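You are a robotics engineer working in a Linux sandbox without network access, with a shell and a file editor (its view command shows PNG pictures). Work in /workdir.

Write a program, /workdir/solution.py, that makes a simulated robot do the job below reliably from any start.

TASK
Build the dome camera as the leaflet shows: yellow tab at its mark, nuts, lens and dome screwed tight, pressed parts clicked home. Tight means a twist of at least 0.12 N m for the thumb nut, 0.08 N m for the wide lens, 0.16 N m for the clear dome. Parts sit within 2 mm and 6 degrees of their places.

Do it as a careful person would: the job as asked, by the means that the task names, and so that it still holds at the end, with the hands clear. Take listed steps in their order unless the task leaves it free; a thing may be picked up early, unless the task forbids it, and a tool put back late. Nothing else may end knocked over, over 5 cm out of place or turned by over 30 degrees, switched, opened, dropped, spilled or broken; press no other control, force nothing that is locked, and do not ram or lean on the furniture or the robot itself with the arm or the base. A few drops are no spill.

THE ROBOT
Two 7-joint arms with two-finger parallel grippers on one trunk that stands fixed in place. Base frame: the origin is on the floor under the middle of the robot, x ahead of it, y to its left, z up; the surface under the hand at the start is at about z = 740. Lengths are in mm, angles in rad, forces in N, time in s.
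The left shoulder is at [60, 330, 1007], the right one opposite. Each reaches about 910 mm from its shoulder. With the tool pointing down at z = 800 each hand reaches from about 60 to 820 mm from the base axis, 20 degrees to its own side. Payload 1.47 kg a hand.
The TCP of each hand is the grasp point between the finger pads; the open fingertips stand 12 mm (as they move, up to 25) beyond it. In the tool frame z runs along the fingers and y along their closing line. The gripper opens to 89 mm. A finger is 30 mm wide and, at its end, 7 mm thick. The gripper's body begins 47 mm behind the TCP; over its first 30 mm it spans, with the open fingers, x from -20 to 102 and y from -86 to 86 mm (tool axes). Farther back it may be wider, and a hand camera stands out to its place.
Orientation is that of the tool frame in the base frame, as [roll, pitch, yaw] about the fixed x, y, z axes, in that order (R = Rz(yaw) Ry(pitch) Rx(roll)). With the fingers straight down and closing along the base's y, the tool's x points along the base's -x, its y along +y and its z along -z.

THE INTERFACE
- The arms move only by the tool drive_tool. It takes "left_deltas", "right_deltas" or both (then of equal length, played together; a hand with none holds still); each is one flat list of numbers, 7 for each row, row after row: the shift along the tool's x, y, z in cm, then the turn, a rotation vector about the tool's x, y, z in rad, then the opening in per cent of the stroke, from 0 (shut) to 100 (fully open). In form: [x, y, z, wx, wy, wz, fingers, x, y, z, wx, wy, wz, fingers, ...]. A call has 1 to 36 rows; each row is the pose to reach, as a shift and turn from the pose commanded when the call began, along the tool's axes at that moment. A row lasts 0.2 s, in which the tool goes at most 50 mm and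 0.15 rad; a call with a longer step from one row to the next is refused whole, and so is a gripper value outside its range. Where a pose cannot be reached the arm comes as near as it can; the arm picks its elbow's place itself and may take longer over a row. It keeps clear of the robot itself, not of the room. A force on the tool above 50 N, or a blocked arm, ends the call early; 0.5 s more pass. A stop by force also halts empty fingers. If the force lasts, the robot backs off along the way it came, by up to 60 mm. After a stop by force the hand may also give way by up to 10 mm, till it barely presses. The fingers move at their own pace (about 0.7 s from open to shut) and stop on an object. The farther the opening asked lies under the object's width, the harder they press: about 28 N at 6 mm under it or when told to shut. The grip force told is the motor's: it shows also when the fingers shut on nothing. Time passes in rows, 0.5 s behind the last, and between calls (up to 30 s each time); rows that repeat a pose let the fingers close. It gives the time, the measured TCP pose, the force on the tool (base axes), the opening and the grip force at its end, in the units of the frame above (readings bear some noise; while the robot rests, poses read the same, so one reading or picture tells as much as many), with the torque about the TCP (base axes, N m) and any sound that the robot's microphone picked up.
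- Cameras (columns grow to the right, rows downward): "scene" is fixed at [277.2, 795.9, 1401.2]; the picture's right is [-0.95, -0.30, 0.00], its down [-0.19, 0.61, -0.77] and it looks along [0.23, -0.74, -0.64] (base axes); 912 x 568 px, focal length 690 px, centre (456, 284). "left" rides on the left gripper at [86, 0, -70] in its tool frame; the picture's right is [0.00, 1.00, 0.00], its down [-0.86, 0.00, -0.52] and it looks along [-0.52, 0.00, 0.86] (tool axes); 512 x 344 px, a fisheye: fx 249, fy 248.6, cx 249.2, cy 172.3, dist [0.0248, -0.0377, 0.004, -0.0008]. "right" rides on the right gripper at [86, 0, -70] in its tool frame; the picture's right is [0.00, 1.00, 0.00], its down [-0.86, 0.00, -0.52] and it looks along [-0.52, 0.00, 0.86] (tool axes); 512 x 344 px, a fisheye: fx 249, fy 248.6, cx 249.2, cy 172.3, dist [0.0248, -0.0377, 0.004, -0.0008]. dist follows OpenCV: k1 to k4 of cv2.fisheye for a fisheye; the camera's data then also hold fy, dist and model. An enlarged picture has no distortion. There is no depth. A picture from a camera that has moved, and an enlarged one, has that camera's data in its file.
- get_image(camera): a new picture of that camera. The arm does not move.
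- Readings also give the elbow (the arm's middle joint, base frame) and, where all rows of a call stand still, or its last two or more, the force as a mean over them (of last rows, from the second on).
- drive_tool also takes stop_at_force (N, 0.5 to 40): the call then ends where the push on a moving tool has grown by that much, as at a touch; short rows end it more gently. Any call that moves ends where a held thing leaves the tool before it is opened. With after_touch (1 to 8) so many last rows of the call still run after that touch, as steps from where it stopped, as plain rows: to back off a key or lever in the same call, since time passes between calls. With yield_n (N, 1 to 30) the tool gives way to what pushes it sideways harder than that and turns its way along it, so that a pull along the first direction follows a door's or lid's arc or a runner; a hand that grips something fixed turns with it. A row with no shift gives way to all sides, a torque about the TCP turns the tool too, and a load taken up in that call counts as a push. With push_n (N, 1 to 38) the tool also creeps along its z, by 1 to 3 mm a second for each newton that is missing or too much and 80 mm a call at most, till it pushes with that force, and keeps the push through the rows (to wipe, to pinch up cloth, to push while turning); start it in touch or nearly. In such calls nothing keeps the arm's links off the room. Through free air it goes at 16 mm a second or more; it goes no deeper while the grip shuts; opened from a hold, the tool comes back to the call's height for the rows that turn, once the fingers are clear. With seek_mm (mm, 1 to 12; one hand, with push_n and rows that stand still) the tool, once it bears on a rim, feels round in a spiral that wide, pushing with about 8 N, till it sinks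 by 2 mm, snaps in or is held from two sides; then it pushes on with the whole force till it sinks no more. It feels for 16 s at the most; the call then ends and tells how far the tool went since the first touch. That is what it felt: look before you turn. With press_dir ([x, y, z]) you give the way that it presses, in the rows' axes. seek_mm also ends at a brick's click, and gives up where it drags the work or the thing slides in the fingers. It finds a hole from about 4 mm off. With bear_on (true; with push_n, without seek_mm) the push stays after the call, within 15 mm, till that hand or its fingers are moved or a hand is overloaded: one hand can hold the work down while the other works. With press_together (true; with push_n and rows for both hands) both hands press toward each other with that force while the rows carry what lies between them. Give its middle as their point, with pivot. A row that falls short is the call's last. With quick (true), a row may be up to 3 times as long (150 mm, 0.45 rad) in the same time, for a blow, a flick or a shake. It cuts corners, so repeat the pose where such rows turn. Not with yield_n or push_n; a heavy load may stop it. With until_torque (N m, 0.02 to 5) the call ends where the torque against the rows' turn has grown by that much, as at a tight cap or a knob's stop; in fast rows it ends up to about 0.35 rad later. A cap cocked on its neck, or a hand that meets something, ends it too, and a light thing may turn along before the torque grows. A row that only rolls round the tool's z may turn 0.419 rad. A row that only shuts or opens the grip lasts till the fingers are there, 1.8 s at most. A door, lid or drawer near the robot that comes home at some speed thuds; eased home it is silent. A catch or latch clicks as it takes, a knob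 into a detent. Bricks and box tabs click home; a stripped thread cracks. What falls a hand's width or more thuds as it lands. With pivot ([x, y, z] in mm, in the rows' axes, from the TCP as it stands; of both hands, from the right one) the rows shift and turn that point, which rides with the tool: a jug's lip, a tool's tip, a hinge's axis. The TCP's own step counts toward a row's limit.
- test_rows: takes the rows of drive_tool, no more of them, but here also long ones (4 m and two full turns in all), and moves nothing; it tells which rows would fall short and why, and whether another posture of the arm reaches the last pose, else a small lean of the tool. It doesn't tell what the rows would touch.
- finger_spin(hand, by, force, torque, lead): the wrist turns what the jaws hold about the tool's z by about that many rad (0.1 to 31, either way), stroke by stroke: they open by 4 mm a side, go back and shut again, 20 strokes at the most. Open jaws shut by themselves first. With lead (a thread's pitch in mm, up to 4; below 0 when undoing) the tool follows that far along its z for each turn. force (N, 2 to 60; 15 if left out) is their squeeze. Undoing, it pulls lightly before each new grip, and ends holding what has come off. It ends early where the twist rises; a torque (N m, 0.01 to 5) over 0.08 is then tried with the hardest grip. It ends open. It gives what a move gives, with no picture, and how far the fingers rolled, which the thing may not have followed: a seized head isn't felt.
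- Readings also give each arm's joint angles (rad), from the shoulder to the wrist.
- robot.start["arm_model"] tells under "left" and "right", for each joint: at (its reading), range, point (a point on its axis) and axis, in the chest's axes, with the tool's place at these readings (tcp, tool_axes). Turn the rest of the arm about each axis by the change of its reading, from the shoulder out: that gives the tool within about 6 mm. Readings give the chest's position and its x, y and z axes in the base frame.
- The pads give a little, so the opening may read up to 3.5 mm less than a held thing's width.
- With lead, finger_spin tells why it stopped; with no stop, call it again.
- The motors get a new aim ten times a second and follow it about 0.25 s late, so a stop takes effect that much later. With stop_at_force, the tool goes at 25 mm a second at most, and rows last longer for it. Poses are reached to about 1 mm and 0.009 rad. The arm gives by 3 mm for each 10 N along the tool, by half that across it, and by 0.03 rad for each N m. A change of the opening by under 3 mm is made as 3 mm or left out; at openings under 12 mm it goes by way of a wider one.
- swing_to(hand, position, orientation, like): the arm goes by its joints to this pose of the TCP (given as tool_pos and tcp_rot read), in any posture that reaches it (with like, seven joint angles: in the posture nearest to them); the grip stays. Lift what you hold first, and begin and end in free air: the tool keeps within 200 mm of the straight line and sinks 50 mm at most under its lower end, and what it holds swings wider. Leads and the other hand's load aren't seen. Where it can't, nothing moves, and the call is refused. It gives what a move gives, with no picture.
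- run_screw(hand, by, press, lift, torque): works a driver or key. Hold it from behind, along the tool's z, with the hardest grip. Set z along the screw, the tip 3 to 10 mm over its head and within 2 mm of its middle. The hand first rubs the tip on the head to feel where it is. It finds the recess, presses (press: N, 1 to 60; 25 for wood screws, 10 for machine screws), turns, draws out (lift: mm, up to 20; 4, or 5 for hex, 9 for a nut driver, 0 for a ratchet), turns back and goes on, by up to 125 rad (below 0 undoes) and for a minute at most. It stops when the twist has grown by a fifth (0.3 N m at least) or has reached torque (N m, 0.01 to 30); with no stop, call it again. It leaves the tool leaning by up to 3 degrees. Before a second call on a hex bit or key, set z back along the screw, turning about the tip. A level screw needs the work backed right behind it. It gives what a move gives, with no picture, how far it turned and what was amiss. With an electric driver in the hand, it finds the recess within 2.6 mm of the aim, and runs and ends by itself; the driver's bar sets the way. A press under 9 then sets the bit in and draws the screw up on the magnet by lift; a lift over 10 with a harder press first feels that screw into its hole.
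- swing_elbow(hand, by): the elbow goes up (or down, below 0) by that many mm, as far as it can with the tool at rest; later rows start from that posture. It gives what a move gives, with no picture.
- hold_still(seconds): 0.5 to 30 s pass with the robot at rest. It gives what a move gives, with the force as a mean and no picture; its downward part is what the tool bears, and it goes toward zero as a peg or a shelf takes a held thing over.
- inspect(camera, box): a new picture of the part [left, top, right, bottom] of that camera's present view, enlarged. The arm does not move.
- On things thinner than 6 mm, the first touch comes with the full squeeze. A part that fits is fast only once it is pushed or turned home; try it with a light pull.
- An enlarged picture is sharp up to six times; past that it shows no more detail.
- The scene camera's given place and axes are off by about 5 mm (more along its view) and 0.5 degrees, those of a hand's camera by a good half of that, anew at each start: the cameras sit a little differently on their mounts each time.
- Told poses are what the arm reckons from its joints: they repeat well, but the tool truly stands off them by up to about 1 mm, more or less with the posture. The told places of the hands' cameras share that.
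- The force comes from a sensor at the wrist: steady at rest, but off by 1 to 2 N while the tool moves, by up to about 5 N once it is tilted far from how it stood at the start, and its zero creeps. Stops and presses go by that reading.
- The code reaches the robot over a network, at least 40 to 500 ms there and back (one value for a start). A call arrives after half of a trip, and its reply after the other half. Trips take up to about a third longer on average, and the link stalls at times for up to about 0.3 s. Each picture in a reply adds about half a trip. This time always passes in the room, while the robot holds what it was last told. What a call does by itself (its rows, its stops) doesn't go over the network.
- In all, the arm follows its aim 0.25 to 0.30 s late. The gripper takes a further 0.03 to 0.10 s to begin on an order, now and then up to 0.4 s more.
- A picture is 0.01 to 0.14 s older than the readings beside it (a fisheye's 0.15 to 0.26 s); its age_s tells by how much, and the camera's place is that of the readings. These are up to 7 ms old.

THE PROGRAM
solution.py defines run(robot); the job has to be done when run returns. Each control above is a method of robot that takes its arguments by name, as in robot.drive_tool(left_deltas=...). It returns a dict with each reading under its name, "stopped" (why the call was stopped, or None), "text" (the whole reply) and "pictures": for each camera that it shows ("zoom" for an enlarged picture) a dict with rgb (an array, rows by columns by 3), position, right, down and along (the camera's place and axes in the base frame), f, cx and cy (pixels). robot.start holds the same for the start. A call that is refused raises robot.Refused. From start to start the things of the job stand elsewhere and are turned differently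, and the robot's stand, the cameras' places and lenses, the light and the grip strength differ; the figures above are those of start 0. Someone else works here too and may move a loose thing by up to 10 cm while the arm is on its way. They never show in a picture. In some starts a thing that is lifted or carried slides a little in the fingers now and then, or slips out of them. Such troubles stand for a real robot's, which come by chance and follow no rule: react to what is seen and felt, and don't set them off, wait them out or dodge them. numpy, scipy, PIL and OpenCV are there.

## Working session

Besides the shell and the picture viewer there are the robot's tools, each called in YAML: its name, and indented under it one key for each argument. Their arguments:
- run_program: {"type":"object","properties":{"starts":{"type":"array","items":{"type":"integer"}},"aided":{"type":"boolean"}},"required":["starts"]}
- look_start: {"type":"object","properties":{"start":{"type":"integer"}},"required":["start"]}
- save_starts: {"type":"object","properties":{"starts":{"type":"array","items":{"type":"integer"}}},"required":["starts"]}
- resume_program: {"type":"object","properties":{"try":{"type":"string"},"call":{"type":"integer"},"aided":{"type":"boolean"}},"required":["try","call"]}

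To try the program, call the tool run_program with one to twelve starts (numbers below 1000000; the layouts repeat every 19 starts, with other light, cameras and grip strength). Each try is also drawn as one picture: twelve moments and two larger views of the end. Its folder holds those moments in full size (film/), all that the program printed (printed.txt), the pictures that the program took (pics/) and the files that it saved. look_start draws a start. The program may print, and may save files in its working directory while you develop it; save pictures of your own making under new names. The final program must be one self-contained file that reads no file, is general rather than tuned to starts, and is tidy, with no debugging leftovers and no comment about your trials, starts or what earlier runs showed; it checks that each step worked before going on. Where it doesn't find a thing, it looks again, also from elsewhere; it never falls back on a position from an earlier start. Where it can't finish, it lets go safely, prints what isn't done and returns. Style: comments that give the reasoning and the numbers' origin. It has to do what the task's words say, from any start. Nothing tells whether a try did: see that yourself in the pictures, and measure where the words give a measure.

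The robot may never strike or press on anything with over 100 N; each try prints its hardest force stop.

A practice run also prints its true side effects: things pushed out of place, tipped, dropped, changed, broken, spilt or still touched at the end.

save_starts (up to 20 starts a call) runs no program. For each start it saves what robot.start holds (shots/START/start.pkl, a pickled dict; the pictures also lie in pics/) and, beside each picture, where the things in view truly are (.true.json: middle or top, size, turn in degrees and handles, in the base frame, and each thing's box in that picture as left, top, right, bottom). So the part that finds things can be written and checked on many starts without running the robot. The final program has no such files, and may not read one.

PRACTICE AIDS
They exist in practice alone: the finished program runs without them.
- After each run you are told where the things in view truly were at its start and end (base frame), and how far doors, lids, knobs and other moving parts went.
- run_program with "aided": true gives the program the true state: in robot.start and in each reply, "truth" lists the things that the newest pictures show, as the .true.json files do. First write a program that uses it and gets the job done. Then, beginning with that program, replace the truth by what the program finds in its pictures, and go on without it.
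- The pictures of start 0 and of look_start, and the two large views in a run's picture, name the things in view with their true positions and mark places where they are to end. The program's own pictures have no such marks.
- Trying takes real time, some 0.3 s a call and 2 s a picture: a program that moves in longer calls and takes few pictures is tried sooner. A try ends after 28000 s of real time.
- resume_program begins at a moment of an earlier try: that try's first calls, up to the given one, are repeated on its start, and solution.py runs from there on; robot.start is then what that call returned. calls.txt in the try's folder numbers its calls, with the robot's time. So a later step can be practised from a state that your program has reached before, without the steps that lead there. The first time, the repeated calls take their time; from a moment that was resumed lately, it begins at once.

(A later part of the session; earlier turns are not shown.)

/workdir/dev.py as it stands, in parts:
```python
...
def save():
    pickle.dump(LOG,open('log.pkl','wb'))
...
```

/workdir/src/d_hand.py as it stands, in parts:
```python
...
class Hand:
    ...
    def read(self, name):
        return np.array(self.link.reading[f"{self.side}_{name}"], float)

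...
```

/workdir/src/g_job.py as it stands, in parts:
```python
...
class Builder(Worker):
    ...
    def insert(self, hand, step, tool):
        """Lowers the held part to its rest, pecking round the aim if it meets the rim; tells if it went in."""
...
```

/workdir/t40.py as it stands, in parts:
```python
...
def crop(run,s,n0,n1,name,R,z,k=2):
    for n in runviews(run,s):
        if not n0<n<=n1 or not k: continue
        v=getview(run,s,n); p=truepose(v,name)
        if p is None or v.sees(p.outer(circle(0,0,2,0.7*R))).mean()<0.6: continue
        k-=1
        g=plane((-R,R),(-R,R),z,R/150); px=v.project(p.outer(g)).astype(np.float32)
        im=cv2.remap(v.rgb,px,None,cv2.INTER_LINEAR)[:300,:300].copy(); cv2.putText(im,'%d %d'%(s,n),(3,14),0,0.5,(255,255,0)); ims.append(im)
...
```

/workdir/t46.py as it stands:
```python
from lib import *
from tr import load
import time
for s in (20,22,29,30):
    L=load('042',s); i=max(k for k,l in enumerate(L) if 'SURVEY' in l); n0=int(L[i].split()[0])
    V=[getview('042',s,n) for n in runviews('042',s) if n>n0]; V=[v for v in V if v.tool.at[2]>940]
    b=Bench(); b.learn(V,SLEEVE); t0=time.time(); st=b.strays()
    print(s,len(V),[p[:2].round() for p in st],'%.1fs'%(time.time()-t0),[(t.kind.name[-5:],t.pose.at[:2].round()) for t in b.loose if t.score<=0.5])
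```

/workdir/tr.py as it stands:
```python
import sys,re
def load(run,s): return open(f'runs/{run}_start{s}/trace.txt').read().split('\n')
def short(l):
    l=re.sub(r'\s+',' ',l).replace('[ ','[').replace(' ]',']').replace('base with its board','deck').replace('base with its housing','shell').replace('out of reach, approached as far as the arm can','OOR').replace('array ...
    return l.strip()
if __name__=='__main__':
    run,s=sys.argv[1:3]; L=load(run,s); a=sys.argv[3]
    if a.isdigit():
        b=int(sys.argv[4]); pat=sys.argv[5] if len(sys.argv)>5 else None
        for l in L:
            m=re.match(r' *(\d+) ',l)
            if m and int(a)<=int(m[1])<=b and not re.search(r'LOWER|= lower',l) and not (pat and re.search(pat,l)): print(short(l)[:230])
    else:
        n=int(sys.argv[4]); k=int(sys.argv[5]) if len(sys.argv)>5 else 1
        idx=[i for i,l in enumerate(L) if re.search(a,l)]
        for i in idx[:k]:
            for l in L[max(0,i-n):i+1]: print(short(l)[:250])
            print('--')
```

```bash
cd /workdir; cat src/c_shapes.py; cat t30.py
```

```text
# ----------------------------------------------------------------------------------------------
# The kit. Sizes in mm, measured in enlarged pictures of the parts; z counts from a part's foot.
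# ----------------------------------------------------------------------------------------------
class Paint(namedtuple("Paint", "tint spread")):
    """A colour as the logarithms of red over green, of blue over green and of the brightness."""

    def likeness(self, tints):
        return 1 / (1 + (((tints - np.float32(self.tint)) / np.float32(self.spread)) ** 2).sum(-1) ** 2)


# Read from pictures of the bench. The table's and the trays' paints take in their shadows too.
RED = Paint((0.59, -0.06, 4.92), (0.22, 0.2, 1.2))
BLUE = Paint((-0.28, 0.2, 4.68), (0.14, 0.13, 0.9))
WHITE = Paint((-0.02, 0.02, 5.35), (0.16, 0.16, 0.55))
CREAM = Paint((0.02, -0.08, 5.35), (0.16, 0.12, 0.35))
GREY = Paint((0.0, 0.04, 4.7), (0.22, 0.14, 0.45))
SLATE = Paint((-0.01, 0.03, 4.3), (0.2, 0.14, 0.35))
BLACK = Paint((0.05, 0.03, 3.85), (0.4, 0.18, 0.6))
CLEAR = Paint((0.08, 0.02, 4.95), (0.25, 0.13, 0.4))
GOLD = Paint((0.21, -0.8, 4.9), (0.2, 0.42, 0.7))
ORANGE = Paint((0.57, -0.5, 4.85), (0.25, 0.25, 0.6))
GREEN = Paint((-0.26, -0.16, 4.5), (0.24, 0.2, 0.8))
ROYAL = Paint((-0.32, 0.48, 4.8), (0.25, 0.2, 0.6))
GROUND = (RED, BLUE)


def rectangle(x, y, half_x, half_y):
    return [(x - half_x, y - half_y), (x + half_x, y - half_y), (x + half_x, y + half_y), (x - half_x, y + half_y)]


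def arc(radius, degrees):
    return [radius * level(angle)[:2] for angle in np.radians(degrees)]


def circle(x, y, z, radius, count=16):
    return np.array([(x, y, z) + radius * level(a) for a in np.arange(count) * math.tau / count])


def patch(x, y, z, half_x, half_y):
    return np.array([(x + half_x * u, y + half_y * v, z) for u in (-1, -0.5, 0, 0.5, 1) for v in (-1, 0, 1)])


class Kind:
    """A kind of part in one of its postures, with what tells it from the others.

    body: (radius, top) or (radius, top, x, y) drums that take in the whole part.
    zones: (inner radius, outer radius, z, paints) of rings on its upper side.
    marks: (points, paint) of patches that show which way it is turned.
    sides: (radius, low, high) of the cylinders of a part that can topple, the widest first.
    part: the same part in the posture in which it is built in, if this is another one.
    """

    def __init__(self, name, shape, body, zones, marks=(), sides=(), count=1, part=None):
        self.name, self.shape, self.zones, self.marks, self.sides, self.count = name, shape, zones, marks, sides, count
        self.body = [(*drum, 0, 0)[:4] for drum in body]
        self.radius = max(radius + math.hypot(x, y) for radius, _, x, y in self.body)
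        self.height = max(drum[1] for drum in self.body)
        self.part = part or self

    def drums(self, pose, margin=0.0):
        return [Drum(pose * Pose((x, y, 0)), radius + margin, -margin, top + margin) for radius, top, x, y in self.body]

    def middle(self, pose):
        return pose.outer(self.height / 2 * UP)

    def resting(self, point, yaw, lean):
        """The pose in which the part rests on a point's level, its middle over that point, leaning toward `yaw`."""
        axes = turn(yaw * UP) @ turn((0, lean, 0))
        rise = self.radius * math.sin(lean) + self.height / 2 * math.cos(lean)
        return Pose(point + rise * UP - self.height / 2 * axes[:, 2], axes)

    @property
    def round_shape(self):
        """The edges that stay as they are when the part turns about its axis."""
        edges = [edge for radius, low, high in self.sides for edge in
                 (Rim(radius - 0.2, low + 0.1), Rim(radius - 0.2, high - 0.1), Flanks(radius, low + 1, high - 1))]
        if edges:
            return Shape(edges, [(0, 0, *side) for side in self.sides])
        return self.shape._replace(edges=[e for e in self.shape.edges if not isinstance(e, Line) and not any(e.at)])


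NEAR, FAR = (-80, 80), (110, 250)
STUDS = [(0.0, 37.5), (-29.55, -23.1), (29.55, -23.1)]
STUD_TOP = 24.5
WHITE_SOCKET, ORANGE_SOCKET, SLOT = (-31.2, 16.9), (31.2, 16.9), (0, -35.5)
# The board's glare can pass for its white socket, so the black slot and the yellow mark count too.
BOARD_MARKS = [(circle(*ORANGE_SOCKET, 7, 8.4), ORANGE), (circle(*WHITE_SOCKET, 7, 7.4), WHITE),
               (patch(*SLOT, 7, 12, 5.4)[np.arange(15) % 3 != 1], BLACK),
               (np.array([(x, y, 29.6) for x, y in arc(14.5, (190, 195, 200, 205, 210))]), GOLD)]

BASE = Kind(
    "base",
    Shape([Rim(55.46, 3.3, NEAR, -1), Rim(51.8, 9.85, (130, 230), -1), Rim(50.22, 9.7, (125, 235), 1),
           *polygon([(0, -46.3), (-6.1, -35.8), (6.1, -35.8)], 3.5),
           *[Rim(1.57, STUD_TOP, at=s) for s in STUDS], *[Flanks(2.4, 16, 23, at=s) for s in STUDS]]),
    [(56, 4), (52, 10), *[(2.4, STUD_TOP, *s) for s in STUDS]],
    [(0, 30, 3.5, [WHITE]), (30, 55, 3.5, [WHITE, GREY])], [(circle(0, -39.3, 3.5, 2), ORANGE)])
SLEEVE = Kind(
    "spacer sleeve", Shape([Rim(6.41, 10.35), Rim(2.84, 9.7, FAR, 1), Rim(6.58, -0.1, (-60, 60))]),
    [(6.5, 10.5)], [(3.8, 5.4, 10.4, [CREAM]), (0, 1.6, 9, [GREY, SLATE, BLACK, *GROUND])],
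    sides=[(6.5, 0, 10.4)], count=3)
BOARD = Kind(
    "board",
    Shape([Rim(47.37, 1.72), *[Rim(3.07, 1.93, at=s) for s in STUDS], Rim(15.85, 29.57, FAR), Rim(13.17, 25.8, FAR, -1),
           Rim(8.35, 6.97, FAR, -1, WHITE_SOCKET), Rim(9.17, 6.95, FAR, 0, ORANGE_SOCKET)], [(0, 0, 16.5, 1.6, 25)]),
    [(47.5, 2), (16, 29.6), (8.4, 7, *WHITE_SOCKET), (9.2, 7, *ORANGE_SOCKET), *[(6, 7, x, SLOT[1]) for x in (-8, 0, 8)]],
    [(24, 45, 1.7, [GREEN]), (0, 11, 26, [WHITE])], BOARD_MARKS)
NUT = Kind(
    "thumb nut", Shape([Rim(2.9, 11.2, sign=1), Rim(7.5, 10.85, FAR), Rim(7.8, 3.0, (-60, 60))]),
    [(7.6, 11.5)], [(4, 6.8, 11.5, [GOLD])], sides=[(7.5, 3.3, 11.3), (4.9, 0, 3.3)], count=3)
# The card has a label on each face. It is built in on its edge and comes lying flat, with that edge to +y.
CARD = Kind(
    "radio card",
    Shape([*polygon(rectangle(0, 0, 10.85, 2.8), 13.1),
           *[Line((-6, y, z), (6, y, z), (0, 0, out), -1) for y in (-3.3, 3.3) for z, out in ((5.3, -1), (11.2, 1))],
           *[Line((-8, 3 * s, -0.4), (8, 3 * s, -0.4), (0, s, 0)) for s in (-1, 1)]],
          [(x, 0, 3.1, 0, 12.9) for x in (-7.5, -3.75, 0, 3.75, 7.5)]),
    [(4.5, 14, x, 0) for x in (-7.5, 0, 7.5)], [(0, 2.5, 13.8, [ROYAL])],
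    [(patch(0, 0, 13.8, 9, 1.2), ROYAL), (patch(0, 0, 0, 6, 1.5)[:, [0, 2, 1]] + (0, -3.3, 9), WHITE)])
FLAT_CARD = Kind(
    "radio card",
    Shape([*polygon(rectangle(0, -2.04, 7.87, 2.91), 6.6, -1), *polygon(rectangle(0, -0.1, 10.85, 6.78), 6.1),
           *polygon(rectangle(0, 0, 10.85, 6.97), 0.3)], [(-4, 0, 6.6, 0, 6), (4, 0, 6.6, 0, 6)]),
    [(8.5, 6.6, x, 0) for x in (-4.4, 4.4)], [(0, 8, 6.5, [WHITE, ROYAL])],
    [(patch(0, -2, 6.6, 6, 1.5), WHITE), (patch(0, 4, 6.3, 8, 1.2), ROYAL)], part=CARD)
CAPSULE = Kind(
    "drying capsule",
    Shape([Rim(6.82, 12.6, FAR), Rim(6.83, 12.45, NEAR, -1), Rim(7.2, 0.25, (-60, 60)), Flanks(6.9, 3, 11)]),
    [(7, 13)], [(0, 6, 12.6, [ORANGE])], sides=[(7, 0, 12.8)])
MICROPHONE = Kind(
    "microphone", Shape([Rim(4.53, 13.43, sign=1), Rim(5.39, 13.26, FAR), Rim(5.94, 0.26, (-60, 60))]),
    [(5.9, 13.5)], [(0, 2.2, 13.4, [SLATE]), (2.2, 3.4, 13.4, [SLATE]), (4.6, 5.6, 13.4, [WHITE, GREY])],
    sides=[(5.9, 0, 13.4)])
MODULE = Kind(
    "night module",
    Shape([Rim(12.55, 0, (-50, 50)), Rim(12.47, 7.96, NEAR, 1), Rim(5.36, 19.93, at=(0, 5)),
           Rim(5.9, 19.9, FAR, at=(0, 5)), Rim(6.8, 19, (125, 235), 1, (0, -3.7)),
           *[Line((6.95 * s, -3, 18.8), (6.95 * s, 3, 18.8), (s, 0, 0)) for s in (-1, 1)],
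           *polygon([*arc(12, (186.3, 200, 213.6)), *arc(13.75, (213.6, 200, 186.3))], 8.63)],
          [(0, -3, 7, 9, 18.5), (0, 3, 7, 9, 18.5)]),
    [(12.5, 8), (7, 19, 0, -3), (7, 20, 0, 3.5)], [(0, 10, 9, [BLACK, SLATE])],
    [(np.array([(x, y, 8.6) for x, y in arc(12.9, (190, 195, 200, 205, 210))]), GOLD)], sides=[(12.5, 0, 8)])
IR_RING = Kind(
    "infrared ring",
    Shape([Rim(22.36, 1.38, (-110, 110)), Rim(16.53, 0.95, NEAR, 1), Rim(16.94, 7.92, NEAR), Rim(11.4, 14.77, NEAR),
           Rim(12.72, 13.73, FAR)], [(0, 0, 13, 0, 13)]),
    [(22.4, 3), (17, 8), (13, 15)], [(12, 15.5, 9, [BLACK, SLATE]), (18, 21.8, 1.5, [GREY, WHITE])])
LENS = Kind(
    "wide lens",
    Shape([Rim(14.8, 11.1, FAR, 1), Rim(14.98, -0.2, (-60, 60), 1), Rim(11.39, 12.45), Flanks(14.92, 1, 10, 1)]),
    [(15, 13)], [(0, 11, 11, [BLACK]), (11, 14, 11, [BLACK])])
SEAL = Kind(
    "light seal", Shape([Rim(18.31, 9.34), Rim(15.46, 9.17), Rim(18.4, -0.25, NEAR, 1)]),
    [(18.4, 10)], [(15.8, 18, 9.4, [GREY, SLATE]), (0, 10, 5, GROUND)])
HOUSING = Kind(
    "housing", Shape([Rim(55.54, 0, (-35, 35)), Rim(55.52, 25.48, (-120, 120)), Rim(25.13, 39.97, (-60, 60), 1)]),
    [(55.5, 26), (42, 30), (27.2, 41)], [(31, 53, 28, [WHITE]), (0, 15, 41, [BLACK, *GROUND])])
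LINER = Kind(
    "dome liner", Shape([Rim(19.49, 22.36), Rim(26.22, 0.5, (-50, 50), 1), Rim(20.96, 23.0, (140, 220), 1)]),
    [(26.5, 14), (23, 24)], [(21, 24.5, 18, [BLACK, SLATE]), (0, 8, 12, [BLACK, *GROUND])])
DOME = Kind(
    "clear dome", Shape([Rim(29.59, 0, NEAR), Rim(27.38, 9.08), Rim(29.34, 9.0, FAR)]),
    [(29.6, 9), (27.5, 32), (20, 46)], [(27.6, 29.2, 8, [CLEAR]), (10, 22, 9, GROUND)])
PARTS = [SLEEVE, BOARD, NUT, CARD, CAPSULE, MICROPHONE, MODULE, IR_RING, LENS, SEAL, HOUSING, LINER, DOME]

# The work as it looks with the board on (15 mm up) and with the housing on (4 mm up).
DECK = Kind(
    "base with its board",
    Shape([Rim(55.46, 3.3, (-60, 60), -1), Rim(47.37, 16.72), Rim(15.85, 44.57, FAR),
           Rim(8.35, 21.97, FAR, -1, WHITE_SOCKET), Rim(9.17, 21.95, FAR, 0, ORANGE_SOCKET),
           *polygon(rectangle(*SLOT, 13.35, 5.95), 22), *polygon(rectangle(*SLOT, 11.95, 4.7), 22, 1)],
          [(0, 0, 16.5, 16.6, 40)]),
    [(56, 4), (52, 10), (47.5, 17), (16, 44.6)], [(26, 45, 16.7, [GREEN]), (50, 55, 6, [WHITE, GREY])],
    [(points + 15 * UP, paint) for points, paint in BOARD_MARKS[:3]])
SHELL = Kind(
    "base with its housing",
    Shape([Rim(55.54, 4, (-35, 35)), Rim(55.52, 29.48, (-120, 120)), Rim(25.13, 43.97, (-60, 60), 1)]),
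    [(55.5, 30), (42, 34), (27.2, 45)], [(31, 53, 32, [WHITE])])


from lib import *
import sys
run,s=sys.argv[1],int(sys.argv[2]); ns=[int(a) for a in sys.argv[3:]]
ims=[]
for n in ns:
    v=getview(run,s,n); im=(255*(v.rgb/255.)**0.8).astype(np.uint8); ims.append(cv2.resize(im,(560,int(560*im.shape[0]/im.shape[1]))))
h=max(i.shape[0] for i in ims); ims=[np.pad(i,((0,h-i.shape[0]),(0,0),(0,0))) for i in ims]
Image.fromarray(np.concatenate(ims,1)).save('tmp/a.png')
```

```bash
cd /workdir; python3 t30.py 044 27 390 394 397; cp tmp/a.png tmp/b.png; python3 t30.py 044 29 346 351 436; python3 -c "
from PIL import Image
a=Image.open('tmp/b.png');b=Image.open('tmp/a.png');c=Image.new('RGB',(1680,a.height+b.height));c.paste(a,(0,0));c.paste(b,(0,a.height));c.resize((1260,int(c.height*.75))).save('tmp/a.png')"
```

```text
(no output)
```

View /workdir/tmp/a.png

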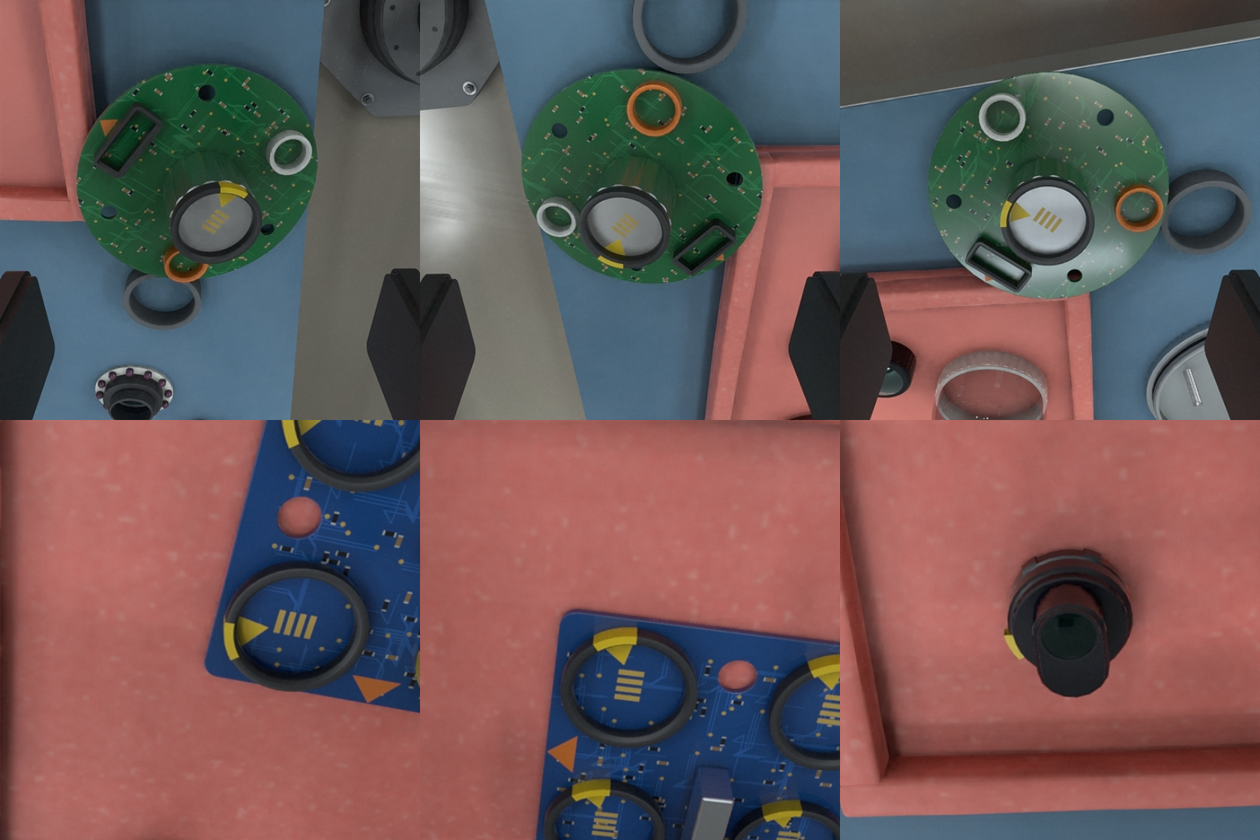

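```bash
cd /workdir; ls shots | head -40 | tr '\n' ' '
```

```text
0 1 10 11 12 13 14 15 16 17 18 2 3 4 5 6 7 8 9 
```

```bash
cd /workdir; python3 - <<'E'
import json,glob,collections
names=collections.defaultdict(list)
for d in sorted(glob.glob('shots/*')):
    for f in glob.glob(d+'/pics/*scene*.true.json'):
        t=json.load(open(f))
        t=t if isinstance(t,list) else t.get('things',t)
        for x in t:
            p=x.get('middle') or x.get('top')
            names[x['name'].rstrip('0123456789 _')].append((d.split('/')[1],[round(v) for v in p]))
for k,v in names.items(): print(k,len(v),'y range',min(p[1][1] for p in v),max(p[1][1] for p in v),'x',min(p[1][0] for p in v),max(p[1][0] for p in v))
E
```

```text
Traceback (most recent call last):
  File "<stdin>", line 9, in <module>
TypeError: 'NoneType' object is not iterable
```

```bash
cd /workdir; python3 - <<'E'
import json,glob,collections
f=glob.glob('shots/0/pics/*scene*.true.json')[0]
print(open(f).read()[:700])
E
grep -n "strays\|def learn" -r t46.py | head -3; cat lib.py | head -50
```

```text
{"time_s": 0.0, "things": [{"name": "camera base", "centre": [524.0, 42.0, 752.0], "size": [112.0, 112.0, 25.0], "yaw": 129.0, "tilt": 0, "foot_top_z": [740.0, 765.0], "box": [412, 262, 486, 314]}, {"name": "spacer sleeve", "centre": [506.0, 176.0, 745.0], "size": [13.0, 13.0, 11.0], "yaw": 43.0, "tilt": 0, "foot_top_z": [740.0, 751.0], "box": [426, 343, 436, 351]}, {"name": "spacer sleeve", "centre": [659.0, 41.0, 745.0], "size": [13.0, 13.0, 11.0], "yaw": -25.0, "tilt": 0, "foot_top_z": [740.0, 751.0], "box": [362, 263, 371, 274]}, {"name": "spacer sleeve", "centre": [386.0, 10.0, 745.0], "size": [13.0, 13.0, 11.0], "yaw": 13.0, "tilt": 0, "foot_top_z": [740.0, 751.0], "box": [540, 286, 54
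7:    b=Bench(); b.learn(V,SLEEVE); t0=time.time(); st=b.strays()
import glob, pickle, json
for _f in sorted(glob.glob('/workdir/src/[a-y]*.py')): exec(compile(open(_f).read(),_f,'exec'))
import tools as T
from tools import show, grid
from PIL import Image
def asview(p): return View(p,Pose(p['position'],T.axes(p)))
def draw(view,items,s=1.0,gamma=0.65):
    im=cv2.resize((255*(view.rgb/255.)**gamma).astype(np.uint8),None,fx=s,fy=s,interpolation=cv2.INTER_CUBIC)
    cols=[(255,255,0),(0,255,255),(255,0,255),(0,255,0),(255,128,0),(255,255,255)]
    for it in items:
        m=outline(view,*it)
        for u,g in zip((m.pixels+0.5)*s-0.5,m.groups):
            cv2.circle(im,(int(u[0]*16),int(u[1]*16)),12,cols[g%6],-1,cv2.LINE_AA,4)
    return im
def resid(view,shape,pose,w=0.8):
    m=outline(view,shape,pose); sc=view.px_per_mm(pose.at)
    o,s=trace(view,m,w*sc)
    return ' '.join('%5.2f/%.2f'%(np.median(o[k])/sc,1.48*np.median(abs(o[k]-np.median(o[k])))/sc) if (k:=(m.groups==g)&(s>1.5)).sum()>3 else '     -    ' for g in range(len(shape.edges)))
def loadviews(run):
    out=[]
    for d in pickle.load(open(glob.glob('/workdir/runs/%s*/views.pkl'%run)[0],'rb')):
        tool=Pose(*d['tool'])
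        v=View(dict(rgb=d['rgb'],f=d['f'],cx=d['c'][0],cy=d['c'][1]),Pose(*d['cam']),finger_boxes(tool,d['gap'],1.0)); v.tool=tool; v.gap=d['gap']; v.clock=d['clock']; v.tag=d.get('tag'); v.side=d['side']; out.append(v)
    return out
def aspic(v):
    A=v.camera.axes; return dict(rgb=v.rgb,f=v.f,cx=v.centre[0],cy=v.centre[1],position=v.camera.at,right=A[:,0],down=A[:,1],along=A[:,2])
np.set_printoptions(precision=2, suppress=True, linewidth=170)
def survey_data():
    out={}
    for d in sorted(glob.glob('/workdir/runs/033_*')):
        out[int(d.split('start')[1])]=(loadviews(d.split('/')[-1]),pickle.load(open(d+'/truth.pkl','rb')))
    return out
_VC={}
def runviews(run,s):
    if (run,s) not in _VC: _VC[run,s]={(v:=json.loads(l))['n']:v for l in open(f'/workdir/runs/{run}_start{s}/views.jsonl')}
    return _VC[run,s]
def getview(run,s,n):
    d=runviews(run,s)[n]; D=f'/workdir/runs/{run}_start{s}'
    calls=[int(l.split()[0]) for l in open(D+'/calls.txt') if 'inspect' in l]
    ref=sum(1 for l in open(D+'/trace.txt') if 'REFUSED' in l and int(l.split()[0])<n)
    p=sorted(glob.glob(D+'/pics/*_zoom.png'),key=lambda f:int(f.split('/')[-1].split('_')[0]))[calls.index(n-ref)][:-4]
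    j=json.load(open(p+'.json')); tool=Pose(d['tool'][0],np.array(d['tool'][1]))
    v=View(dict(rgb=np.array(Image.open(p+'.png').convert('RGB')),f=j['f'],cx=j['cx'],cy=j['cy']),Pose(d['cam'][0],np.array(d['cam'][1])),finger_boxes(tool,d['gap'],1.0))
    v.tool=tool; v.gap=d['gap']; v.truth=d['truth']; v.n=n; v.side=d['side']; return v
def truepose(v,name,near=None):
    c=[t for t in v.truth if t['name']==name and 'centre' in t]
    if not c: return None
    t=min(c,key=lambda t:apart(t['centre'],near)) if near is not None else c[0]
    return Pose.upright((*t['centre'][:2],t['foot_top_z'][0]),math.radians(t['yaw']))
```

look_start:
  start: 10

```text
clock: 0.0
left_tool_pos: [371.7, 275.8, 1083.7]
left_tcp_rot: [3.142, -0.002, -3.142]
left_ft_force: [0.0, 0.0, 0.0]
left_torque: [0.0, 0.0, 0.0]
left_finger_gap: 88.8
left_gripper_force: 0.0
left_joint angles: [0.916, -0.66, -0.513, 2.196, -0.305, 1.543, -2.635]
left_elbow: [-7.0, 460.1, 1266.0]
right_tool_pos: [438.8, -147.0, 1042.8]
right_tcp_rot: [-3.141, 0.0, 3.142]
right_ft_force: [0.0, 0.0, 0.0]
right_torque: [0.0, 0.0, 0.0]
right_finger_gap: 88.8
right_gripper_force: 0.1
right_joint angles: [1.454, -0.328, -0.871, 2.026, -0.257, 1.339, -2.47]
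right_elbow: [93.0, -397.0, 1294.9]
chest position: [0.1, -0.2, 1007.1]
chest axes: [[1.0, -0.0002, 0.0], [0.0002, 1.0, 0.0], [0.0, 0.0, 1.0]]
pictures: runs/045_start10/pics/000_scene.png, runs/045_start10/pics/000_right.png, runs/045_start10/pics/000_left.png
```

View /workdir/runs/045_start10/pics/000_scene.png

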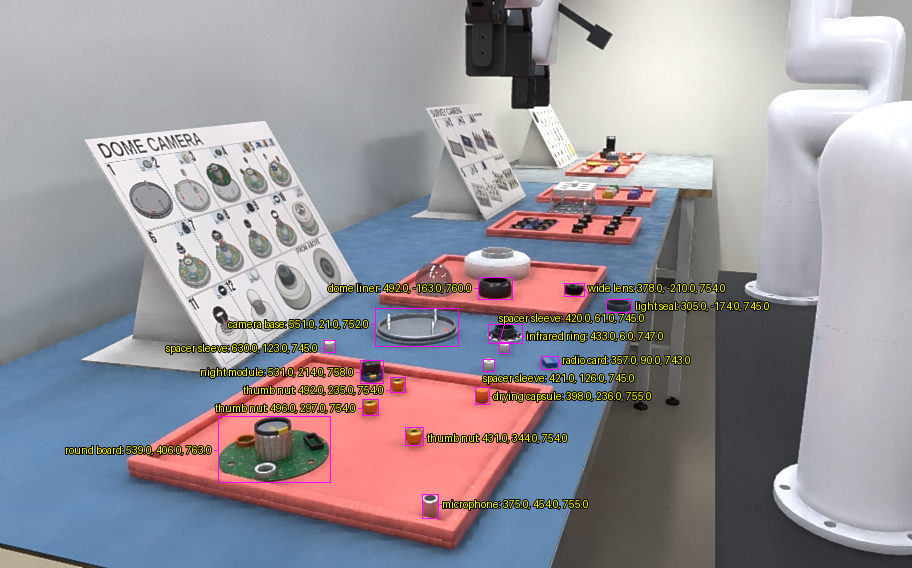

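```bash
cd /workdir; python3 - <<'E'
import json,glob,collections
names=collections.defaultdict(list)
for d in sorted(glob.glob('shots/*')):
    for f in glob.glob(d+'/pics/*.true.json'):
        for x in json.load(open(f))['things']:
            p=x.get('centre')
            if p: names[x['name']].append(p)
for k,v in names.items(): print(k,len(v),'y',min(p[1] for p in v),max(p[1] for p in v),'x',min(p[0] for p in v),max(p[0] for p in v))
E
python3 - <<'E'
import sys; sys.path.insert(0,'/workdir')
from PIL import Image
ims=[Image.open(f'/workdir/shots/{s}/pics/000_scene.png').convert('RGB').crop((150,20,750,330)) for s in (1,5,7,8,12,15)]
c=Image.new('RGB',(1200,930))
for i,m in enumerate(ims): c.paste(m,(600*(i%2),310*(i//2)))
c.save('/workdir/tmp/b.png')
E
```

```text
camera base 57 y -99.0 86.0 x 433.0 661.0
spacer sleeve 171 y -123.0 551.0 x 251.0 709.0
round board 57 y 146.0 406.0 x 490.0 767.0
drying capsule 57 y -36.0 455.0 x 257.0 807.0
light seal 57 y -478.0 22.0 x 247.0 595.0
dome liner 57 y -399.0 -29.0 x 307.0 681.0
thumb nut 171 y -102.0 450.0 x 409.0 674.0
microphone 57 y -73.0 476.0 x 282.0 713.0
radio card 57 y -164.0 446.0 x 321.0 766.0
night module 57 y -104.0 273.0 x 370.0 778.0
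infrared ring 57 y -415.0 100.0 x 299.0 704.0
wide lens 57 y -420.0 -139.0 x 240.0 566.0
```

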